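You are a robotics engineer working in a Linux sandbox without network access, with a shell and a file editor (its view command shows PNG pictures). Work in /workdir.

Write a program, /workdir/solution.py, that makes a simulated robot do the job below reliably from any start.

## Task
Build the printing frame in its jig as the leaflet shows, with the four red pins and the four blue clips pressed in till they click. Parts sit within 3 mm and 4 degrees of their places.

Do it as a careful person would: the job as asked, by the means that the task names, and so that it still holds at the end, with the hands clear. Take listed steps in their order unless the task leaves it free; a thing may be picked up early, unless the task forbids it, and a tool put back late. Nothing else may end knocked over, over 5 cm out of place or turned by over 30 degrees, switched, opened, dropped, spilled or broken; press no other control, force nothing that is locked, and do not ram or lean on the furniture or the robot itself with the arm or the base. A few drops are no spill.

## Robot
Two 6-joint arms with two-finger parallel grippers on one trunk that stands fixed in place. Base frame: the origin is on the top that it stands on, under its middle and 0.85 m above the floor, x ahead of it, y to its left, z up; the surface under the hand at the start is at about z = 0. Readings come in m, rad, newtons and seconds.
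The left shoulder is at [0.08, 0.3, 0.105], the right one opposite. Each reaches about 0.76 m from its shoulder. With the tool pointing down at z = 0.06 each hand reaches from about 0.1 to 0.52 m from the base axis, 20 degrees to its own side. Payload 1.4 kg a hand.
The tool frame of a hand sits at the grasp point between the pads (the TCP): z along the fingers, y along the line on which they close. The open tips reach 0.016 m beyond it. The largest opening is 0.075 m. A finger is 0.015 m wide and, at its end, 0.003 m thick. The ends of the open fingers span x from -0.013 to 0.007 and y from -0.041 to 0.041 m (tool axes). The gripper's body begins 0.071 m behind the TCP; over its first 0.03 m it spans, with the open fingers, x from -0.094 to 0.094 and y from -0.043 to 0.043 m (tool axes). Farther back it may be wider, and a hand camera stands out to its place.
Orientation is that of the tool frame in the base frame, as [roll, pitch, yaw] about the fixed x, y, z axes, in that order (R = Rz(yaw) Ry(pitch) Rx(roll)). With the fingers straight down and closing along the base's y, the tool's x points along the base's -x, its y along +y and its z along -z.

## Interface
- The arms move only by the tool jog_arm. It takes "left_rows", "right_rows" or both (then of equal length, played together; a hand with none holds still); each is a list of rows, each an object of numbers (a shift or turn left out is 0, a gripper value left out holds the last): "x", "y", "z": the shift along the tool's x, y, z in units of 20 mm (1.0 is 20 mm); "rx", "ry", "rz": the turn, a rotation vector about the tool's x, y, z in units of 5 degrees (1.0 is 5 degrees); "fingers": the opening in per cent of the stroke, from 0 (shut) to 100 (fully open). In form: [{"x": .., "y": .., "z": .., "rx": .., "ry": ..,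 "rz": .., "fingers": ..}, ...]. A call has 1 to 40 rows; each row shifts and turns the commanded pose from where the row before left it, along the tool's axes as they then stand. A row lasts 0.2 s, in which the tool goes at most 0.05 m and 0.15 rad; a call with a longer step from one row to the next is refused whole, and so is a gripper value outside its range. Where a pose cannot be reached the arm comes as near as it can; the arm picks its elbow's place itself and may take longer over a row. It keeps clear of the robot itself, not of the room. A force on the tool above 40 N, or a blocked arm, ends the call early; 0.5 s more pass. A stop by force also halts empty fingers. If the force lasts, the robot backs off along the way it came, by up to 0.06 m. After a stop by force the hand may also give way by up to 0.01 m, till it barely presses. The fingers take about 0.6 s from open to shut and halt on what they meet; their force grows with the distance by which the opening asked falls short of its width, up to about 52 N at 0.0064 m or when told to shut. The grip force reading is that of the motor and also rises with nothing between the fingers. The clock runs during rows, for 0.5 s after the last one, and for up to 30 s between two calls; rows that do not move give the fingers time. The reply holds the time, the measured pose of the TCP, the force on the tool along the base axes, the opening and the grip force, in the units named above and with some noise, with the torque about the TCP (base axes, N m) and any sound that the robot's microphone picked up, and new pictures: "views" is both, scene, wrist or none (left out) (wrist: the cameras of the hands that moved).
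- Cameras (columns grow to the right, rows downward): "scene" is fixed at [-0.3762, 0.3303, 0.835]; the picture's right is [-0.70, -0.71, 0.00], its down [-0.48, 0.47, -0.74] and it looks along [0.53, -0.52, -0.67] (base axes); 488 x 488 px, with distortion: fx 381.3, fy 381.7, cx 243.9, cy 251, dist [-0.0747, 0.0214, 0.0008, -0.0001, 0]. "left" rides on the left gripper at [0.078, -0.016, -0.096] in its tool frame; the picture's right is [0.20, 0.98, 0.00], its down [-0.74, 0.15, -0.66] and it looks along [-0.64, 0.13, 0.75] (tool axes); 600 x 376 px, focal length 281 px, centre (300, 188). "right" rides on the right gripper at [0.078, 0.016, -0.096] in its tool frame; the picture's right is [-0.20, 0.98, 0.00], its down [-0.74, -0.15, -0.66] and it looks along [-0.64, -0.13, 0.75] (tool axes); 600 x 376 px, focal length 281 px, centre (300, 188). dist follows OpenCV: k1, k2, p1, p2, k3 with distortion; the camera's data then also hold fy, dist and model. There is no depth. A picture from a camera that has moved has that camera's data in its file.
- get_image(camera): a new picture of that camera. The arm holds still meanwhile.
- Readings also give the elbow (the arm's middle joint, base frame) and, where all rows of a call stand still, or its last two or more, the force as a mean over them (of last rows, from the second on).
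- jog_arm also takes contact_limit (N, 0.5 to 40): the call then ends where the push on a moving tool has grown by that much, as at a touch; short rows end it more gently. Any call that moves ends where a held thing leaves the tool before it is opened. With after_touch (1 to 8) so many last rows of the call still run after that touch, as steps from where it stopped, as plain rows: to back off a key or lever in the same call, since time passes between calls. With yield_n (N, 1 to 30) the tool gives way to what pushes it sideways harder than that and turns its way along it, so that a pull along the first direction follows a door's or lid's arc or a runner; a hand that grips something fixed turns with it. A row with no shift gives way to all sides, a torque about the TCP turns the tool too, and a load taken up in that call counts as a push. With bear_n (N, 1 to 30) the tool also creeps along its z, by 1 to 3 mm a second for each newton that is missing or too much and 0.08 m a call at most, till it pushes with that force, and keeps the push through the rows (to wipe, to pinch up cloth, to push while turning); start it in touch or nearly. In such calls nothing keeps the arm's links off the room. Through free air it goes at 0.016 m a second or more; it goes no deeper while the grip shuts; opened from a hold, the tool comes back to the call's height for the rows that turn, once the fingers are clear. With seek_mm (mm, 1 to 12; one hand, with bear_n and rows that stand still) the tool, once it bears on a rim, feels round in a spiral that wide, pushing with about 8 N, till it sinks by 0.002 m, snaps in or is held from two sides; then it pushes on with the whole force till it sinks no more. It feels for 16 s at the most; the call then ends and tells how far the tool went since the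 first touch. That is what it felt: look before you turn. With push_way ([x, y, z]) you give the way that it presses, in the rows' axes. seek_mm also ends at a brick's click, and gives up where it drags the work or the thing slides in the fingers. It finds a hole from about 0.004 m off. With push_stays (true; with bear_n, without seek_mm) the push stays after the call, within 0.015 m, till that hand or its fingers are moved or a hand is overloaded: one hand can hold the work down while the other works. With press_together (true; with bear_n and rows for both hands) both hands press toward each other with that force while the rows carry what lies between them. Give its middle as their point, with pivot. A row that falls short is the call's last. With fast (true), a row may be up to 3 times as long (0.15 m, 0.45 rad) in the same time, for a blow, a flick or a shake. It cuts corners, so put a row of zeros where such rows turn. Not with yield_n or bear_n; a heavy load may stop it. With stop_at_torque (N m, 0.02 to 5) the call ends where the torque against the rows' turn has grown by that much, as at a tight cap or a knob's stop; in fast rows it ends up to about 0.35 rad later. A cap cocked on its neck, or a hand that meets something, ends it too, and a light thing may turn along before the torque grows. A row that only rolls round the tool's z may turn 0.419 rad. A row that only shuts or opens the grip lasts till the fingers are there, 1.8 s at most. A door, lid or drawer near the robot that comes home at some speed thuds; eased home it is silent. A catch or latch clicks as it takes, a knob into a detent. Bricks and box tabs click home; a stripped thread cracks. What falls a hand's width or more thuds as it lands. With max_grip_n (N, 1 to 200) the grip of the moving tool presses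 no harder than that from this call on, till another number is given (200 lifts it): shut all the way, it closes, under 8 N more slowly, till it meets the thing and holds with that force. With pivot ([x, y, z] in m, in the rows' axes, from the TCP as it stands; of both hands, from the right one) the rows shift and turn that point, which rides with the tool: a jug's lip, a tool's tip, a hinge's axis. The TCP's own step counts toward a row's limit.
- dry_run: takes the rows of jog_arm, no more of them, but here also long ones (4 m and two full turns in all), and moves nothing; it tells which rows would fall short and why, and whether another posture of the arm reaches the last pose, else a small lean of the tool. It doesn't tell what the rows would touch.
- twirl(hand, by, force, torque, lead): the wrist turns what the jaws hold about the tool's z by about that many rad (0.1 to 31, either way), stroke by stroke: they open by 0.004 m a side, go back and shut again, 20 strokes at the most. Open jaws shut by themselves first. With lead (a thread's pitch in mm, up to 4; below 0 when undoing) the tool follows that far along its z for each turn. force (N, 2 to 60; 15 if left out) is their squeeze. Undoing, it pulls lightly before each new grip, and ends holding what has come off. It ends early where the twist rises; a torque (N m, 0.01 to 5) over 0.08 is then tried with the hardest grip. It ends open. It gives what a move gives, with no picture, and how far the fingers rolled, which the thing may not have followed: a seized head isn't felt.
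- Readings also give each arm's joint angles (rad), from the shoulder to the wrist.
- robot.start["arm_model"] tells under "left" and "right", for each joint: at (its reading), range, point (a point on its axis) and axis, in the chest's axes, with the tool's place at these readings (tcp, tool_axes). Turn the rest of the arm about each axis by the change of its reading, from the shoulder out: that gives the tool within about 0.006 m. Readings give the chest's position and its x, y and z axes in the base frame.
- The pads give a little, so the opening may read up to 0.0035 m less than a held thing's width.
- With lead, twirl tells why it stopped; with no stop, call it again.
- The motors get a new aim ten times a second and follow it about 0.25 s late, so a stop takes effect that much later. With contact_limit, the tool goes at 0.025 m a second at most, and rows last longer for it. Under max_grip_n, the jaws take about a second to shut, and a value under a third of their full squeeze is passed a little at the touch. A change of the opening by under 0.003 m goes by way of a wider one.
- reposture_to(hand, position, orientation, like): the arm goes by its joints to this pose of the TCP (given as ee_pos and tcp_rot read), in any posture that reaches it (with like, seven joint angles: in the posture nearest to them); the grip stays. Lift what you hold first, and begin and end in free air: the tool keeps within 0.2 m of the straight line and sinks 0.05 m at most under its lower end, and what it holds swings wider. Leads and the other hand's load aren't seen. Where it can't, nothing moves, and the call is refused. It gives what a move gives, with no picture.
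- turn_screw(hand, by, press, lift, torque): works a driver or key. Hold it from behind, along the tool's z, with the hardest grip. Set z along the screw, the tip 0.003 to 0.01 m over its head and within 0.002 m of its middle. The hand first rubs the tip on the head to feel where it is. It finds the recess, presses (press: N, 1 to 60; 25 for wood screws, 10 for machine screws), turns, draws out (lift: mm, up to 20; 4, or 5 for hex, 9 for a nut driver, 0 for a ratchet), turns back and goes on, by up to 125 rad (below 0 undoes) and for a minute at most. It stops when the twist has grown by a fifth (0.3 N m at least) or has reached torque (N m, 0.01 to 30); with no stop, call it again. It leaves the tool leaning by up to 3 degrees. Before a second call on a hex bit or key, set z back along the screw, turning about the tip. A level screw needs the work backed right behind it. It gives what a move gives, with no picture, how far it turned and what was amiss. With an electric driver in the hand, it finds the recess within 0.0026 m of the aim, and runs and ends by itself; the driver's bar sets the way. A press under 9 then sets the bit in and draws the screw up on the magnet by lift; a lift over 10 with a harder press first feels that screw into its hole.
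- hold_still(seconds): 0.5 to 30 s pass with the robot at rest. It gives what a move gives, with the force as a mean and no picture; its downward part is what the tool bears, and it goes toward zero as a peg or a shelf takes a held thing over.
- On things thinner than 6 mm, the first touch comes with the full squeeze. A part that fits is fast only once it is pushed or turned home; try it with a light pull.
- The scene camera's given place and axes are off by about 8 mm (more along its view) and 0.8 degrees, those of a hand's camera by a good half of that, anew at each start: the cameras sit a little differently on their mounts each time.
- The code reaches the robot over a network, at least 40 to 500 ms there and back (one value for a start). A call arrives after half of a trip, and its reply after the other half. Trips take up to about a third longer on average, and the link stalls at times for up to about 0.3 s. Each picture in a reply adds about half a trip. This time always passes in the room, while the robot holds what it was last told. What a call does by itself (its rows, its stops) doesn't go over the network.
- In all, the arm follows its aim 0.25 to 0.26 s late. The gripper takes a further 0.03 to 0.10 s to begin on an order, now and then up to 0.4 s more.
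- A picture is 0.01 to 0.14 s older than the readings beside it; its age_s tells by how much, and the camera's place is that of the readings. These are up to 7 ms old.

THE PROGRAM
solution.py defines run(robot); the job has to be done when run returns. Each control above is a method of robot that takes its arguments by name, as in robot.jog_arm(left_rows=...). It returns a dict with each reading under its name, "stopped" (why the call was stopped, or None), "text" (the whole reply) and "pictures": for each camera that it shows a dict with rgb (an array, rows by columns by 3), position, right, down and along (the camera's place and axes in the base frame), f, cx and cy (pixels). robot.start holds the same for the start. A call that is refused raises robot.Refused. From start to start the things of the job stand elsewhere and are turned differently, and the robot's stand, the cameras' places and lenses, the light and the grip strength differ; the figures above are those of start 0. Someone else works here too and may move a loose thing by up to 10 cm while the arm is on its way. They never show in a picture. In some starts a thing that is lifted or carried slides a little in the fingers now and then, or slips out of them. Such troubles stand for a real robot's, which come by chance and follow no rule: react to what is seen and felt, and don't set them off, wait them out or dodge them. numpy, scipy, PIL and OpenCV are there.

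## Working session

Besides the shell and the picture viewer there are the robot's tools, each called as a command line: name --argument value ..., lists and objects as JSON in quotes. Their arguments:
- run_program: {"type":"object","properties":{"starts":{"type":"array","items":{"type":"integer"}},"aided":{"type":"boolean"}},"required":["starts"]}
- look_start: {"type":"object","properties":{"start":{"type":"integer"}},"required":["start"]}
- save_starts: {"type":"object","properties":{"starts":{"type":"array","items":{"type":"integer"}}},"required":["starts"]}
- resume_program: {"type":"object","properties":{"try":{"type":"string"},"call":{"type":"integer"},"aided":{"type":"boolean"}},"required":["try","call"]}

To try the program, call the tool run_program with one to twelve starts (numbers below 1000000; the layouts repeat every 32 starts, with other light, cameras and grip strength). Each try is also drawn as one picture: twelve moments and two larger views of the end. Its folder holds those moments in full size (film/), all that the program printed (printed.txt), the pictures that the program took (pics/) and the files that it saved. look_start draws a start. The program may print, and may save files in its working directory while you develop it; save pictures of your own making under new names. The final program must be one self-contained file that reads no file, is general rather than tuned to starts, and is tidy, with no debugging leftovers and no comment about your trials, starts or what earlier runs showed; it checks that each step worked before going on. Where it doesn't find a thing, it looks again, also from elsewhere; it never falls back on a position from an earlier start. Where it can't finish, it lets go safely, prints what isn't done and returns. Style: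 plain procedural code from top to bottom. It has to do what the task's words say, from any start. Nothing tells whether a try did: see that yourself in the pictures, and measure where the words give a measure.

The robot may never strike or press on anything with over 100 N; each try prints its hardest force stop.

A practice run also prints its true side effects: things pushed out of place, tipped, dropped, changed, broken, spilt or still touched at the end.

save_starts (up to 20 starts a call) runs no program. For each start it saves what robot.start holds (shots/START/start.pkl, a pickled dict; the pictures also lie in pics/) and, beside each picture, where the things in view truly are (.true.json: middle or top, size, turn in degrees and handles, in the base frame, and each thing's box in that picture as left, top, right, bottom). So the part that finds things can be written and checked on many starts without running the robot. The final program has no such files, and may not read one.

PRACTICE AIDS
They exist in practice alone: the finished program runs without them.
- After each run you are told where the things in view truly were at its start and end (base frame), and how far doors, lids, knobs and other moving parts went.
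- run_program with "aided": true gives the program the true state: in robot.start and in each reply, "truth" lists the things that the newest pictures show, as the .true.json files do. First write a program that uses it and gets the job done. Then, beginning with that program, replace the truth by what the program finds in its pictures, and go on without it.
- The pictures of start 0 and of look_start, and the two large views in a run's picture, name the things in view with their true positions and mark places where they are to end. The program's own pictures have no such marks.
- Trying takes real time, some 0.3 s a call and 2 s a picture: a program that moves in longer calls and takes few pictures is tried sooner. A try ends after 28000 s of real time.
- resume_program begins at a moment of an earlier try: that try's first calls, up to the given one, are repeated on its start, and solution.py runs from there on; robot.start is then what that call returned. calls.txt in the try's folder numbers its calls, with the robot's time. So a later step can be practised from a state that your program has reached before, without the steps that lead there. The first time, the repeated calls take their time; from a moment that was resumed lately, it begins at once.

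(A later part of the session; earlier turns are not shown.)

View /workdir/v/b.png

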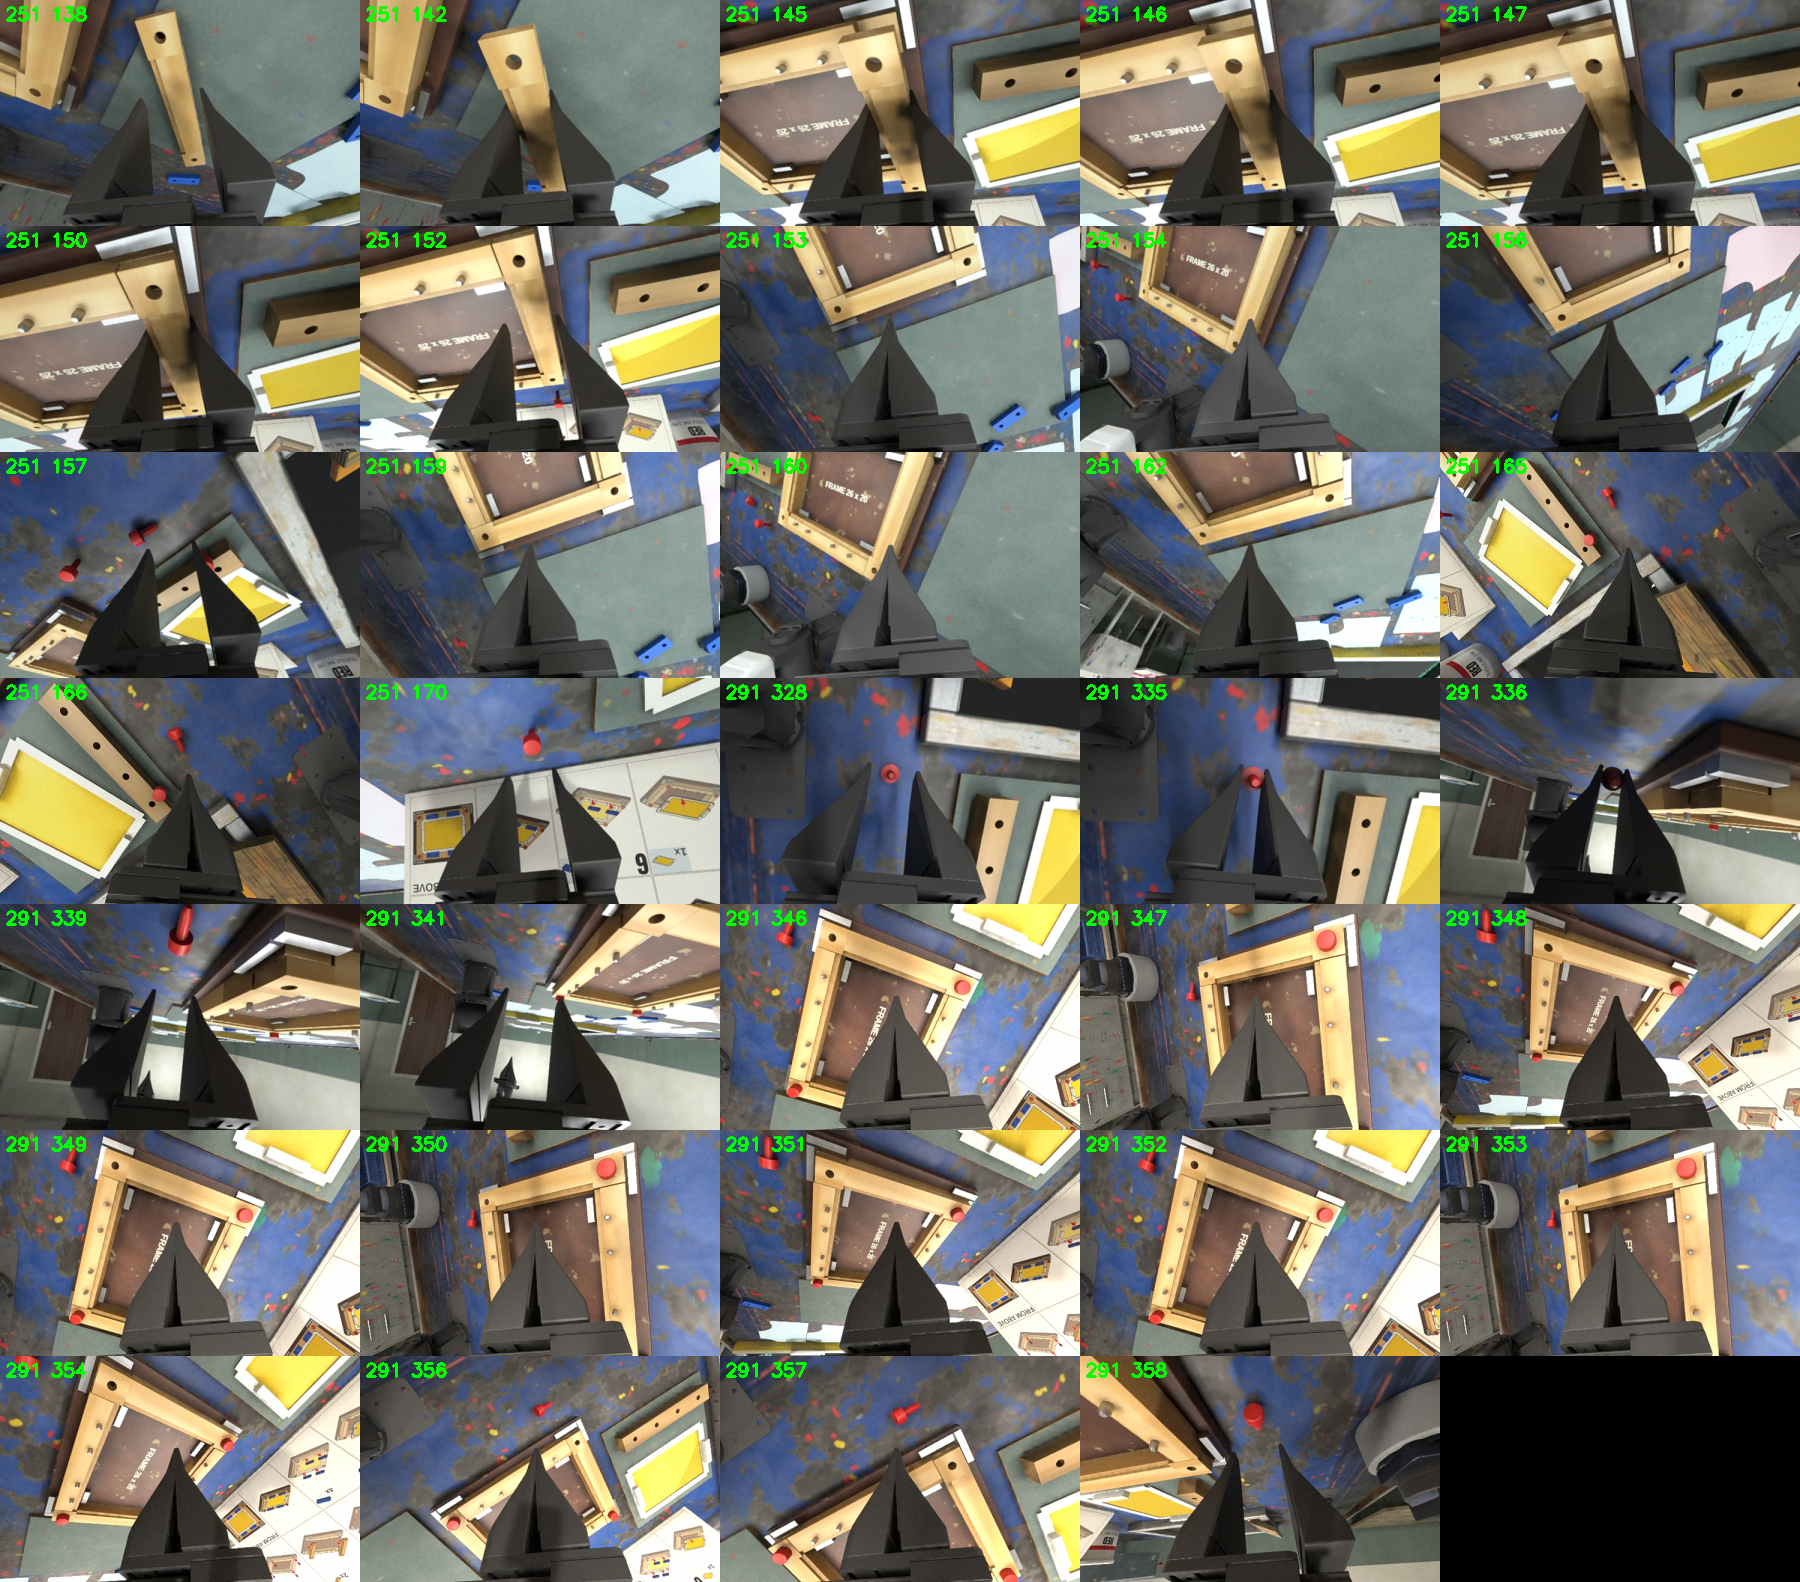

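View /workdir/v/a.png

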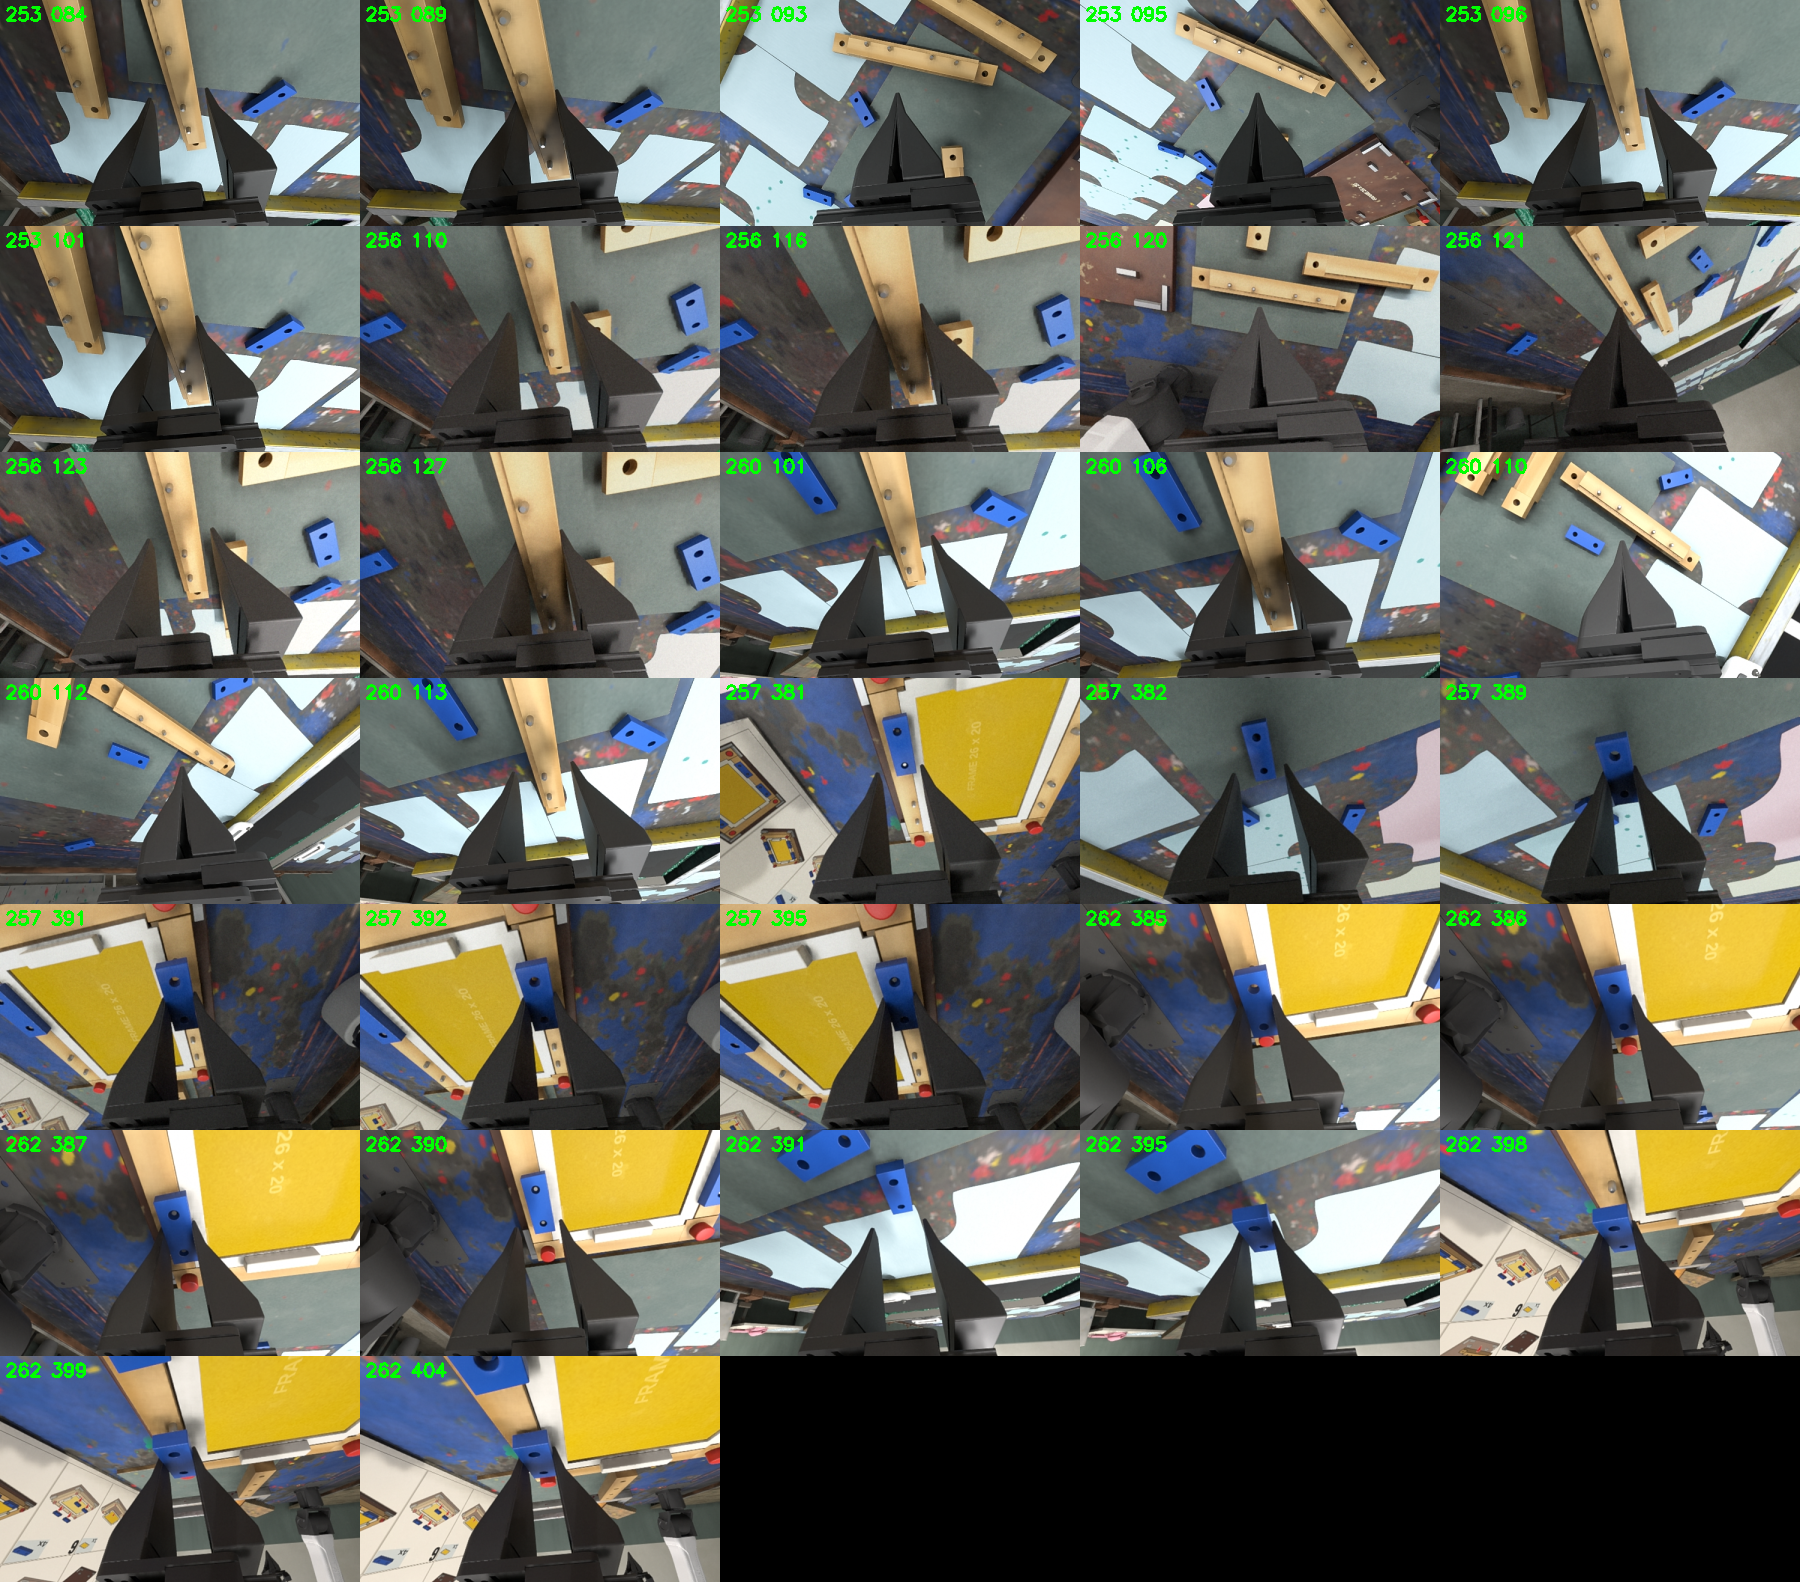

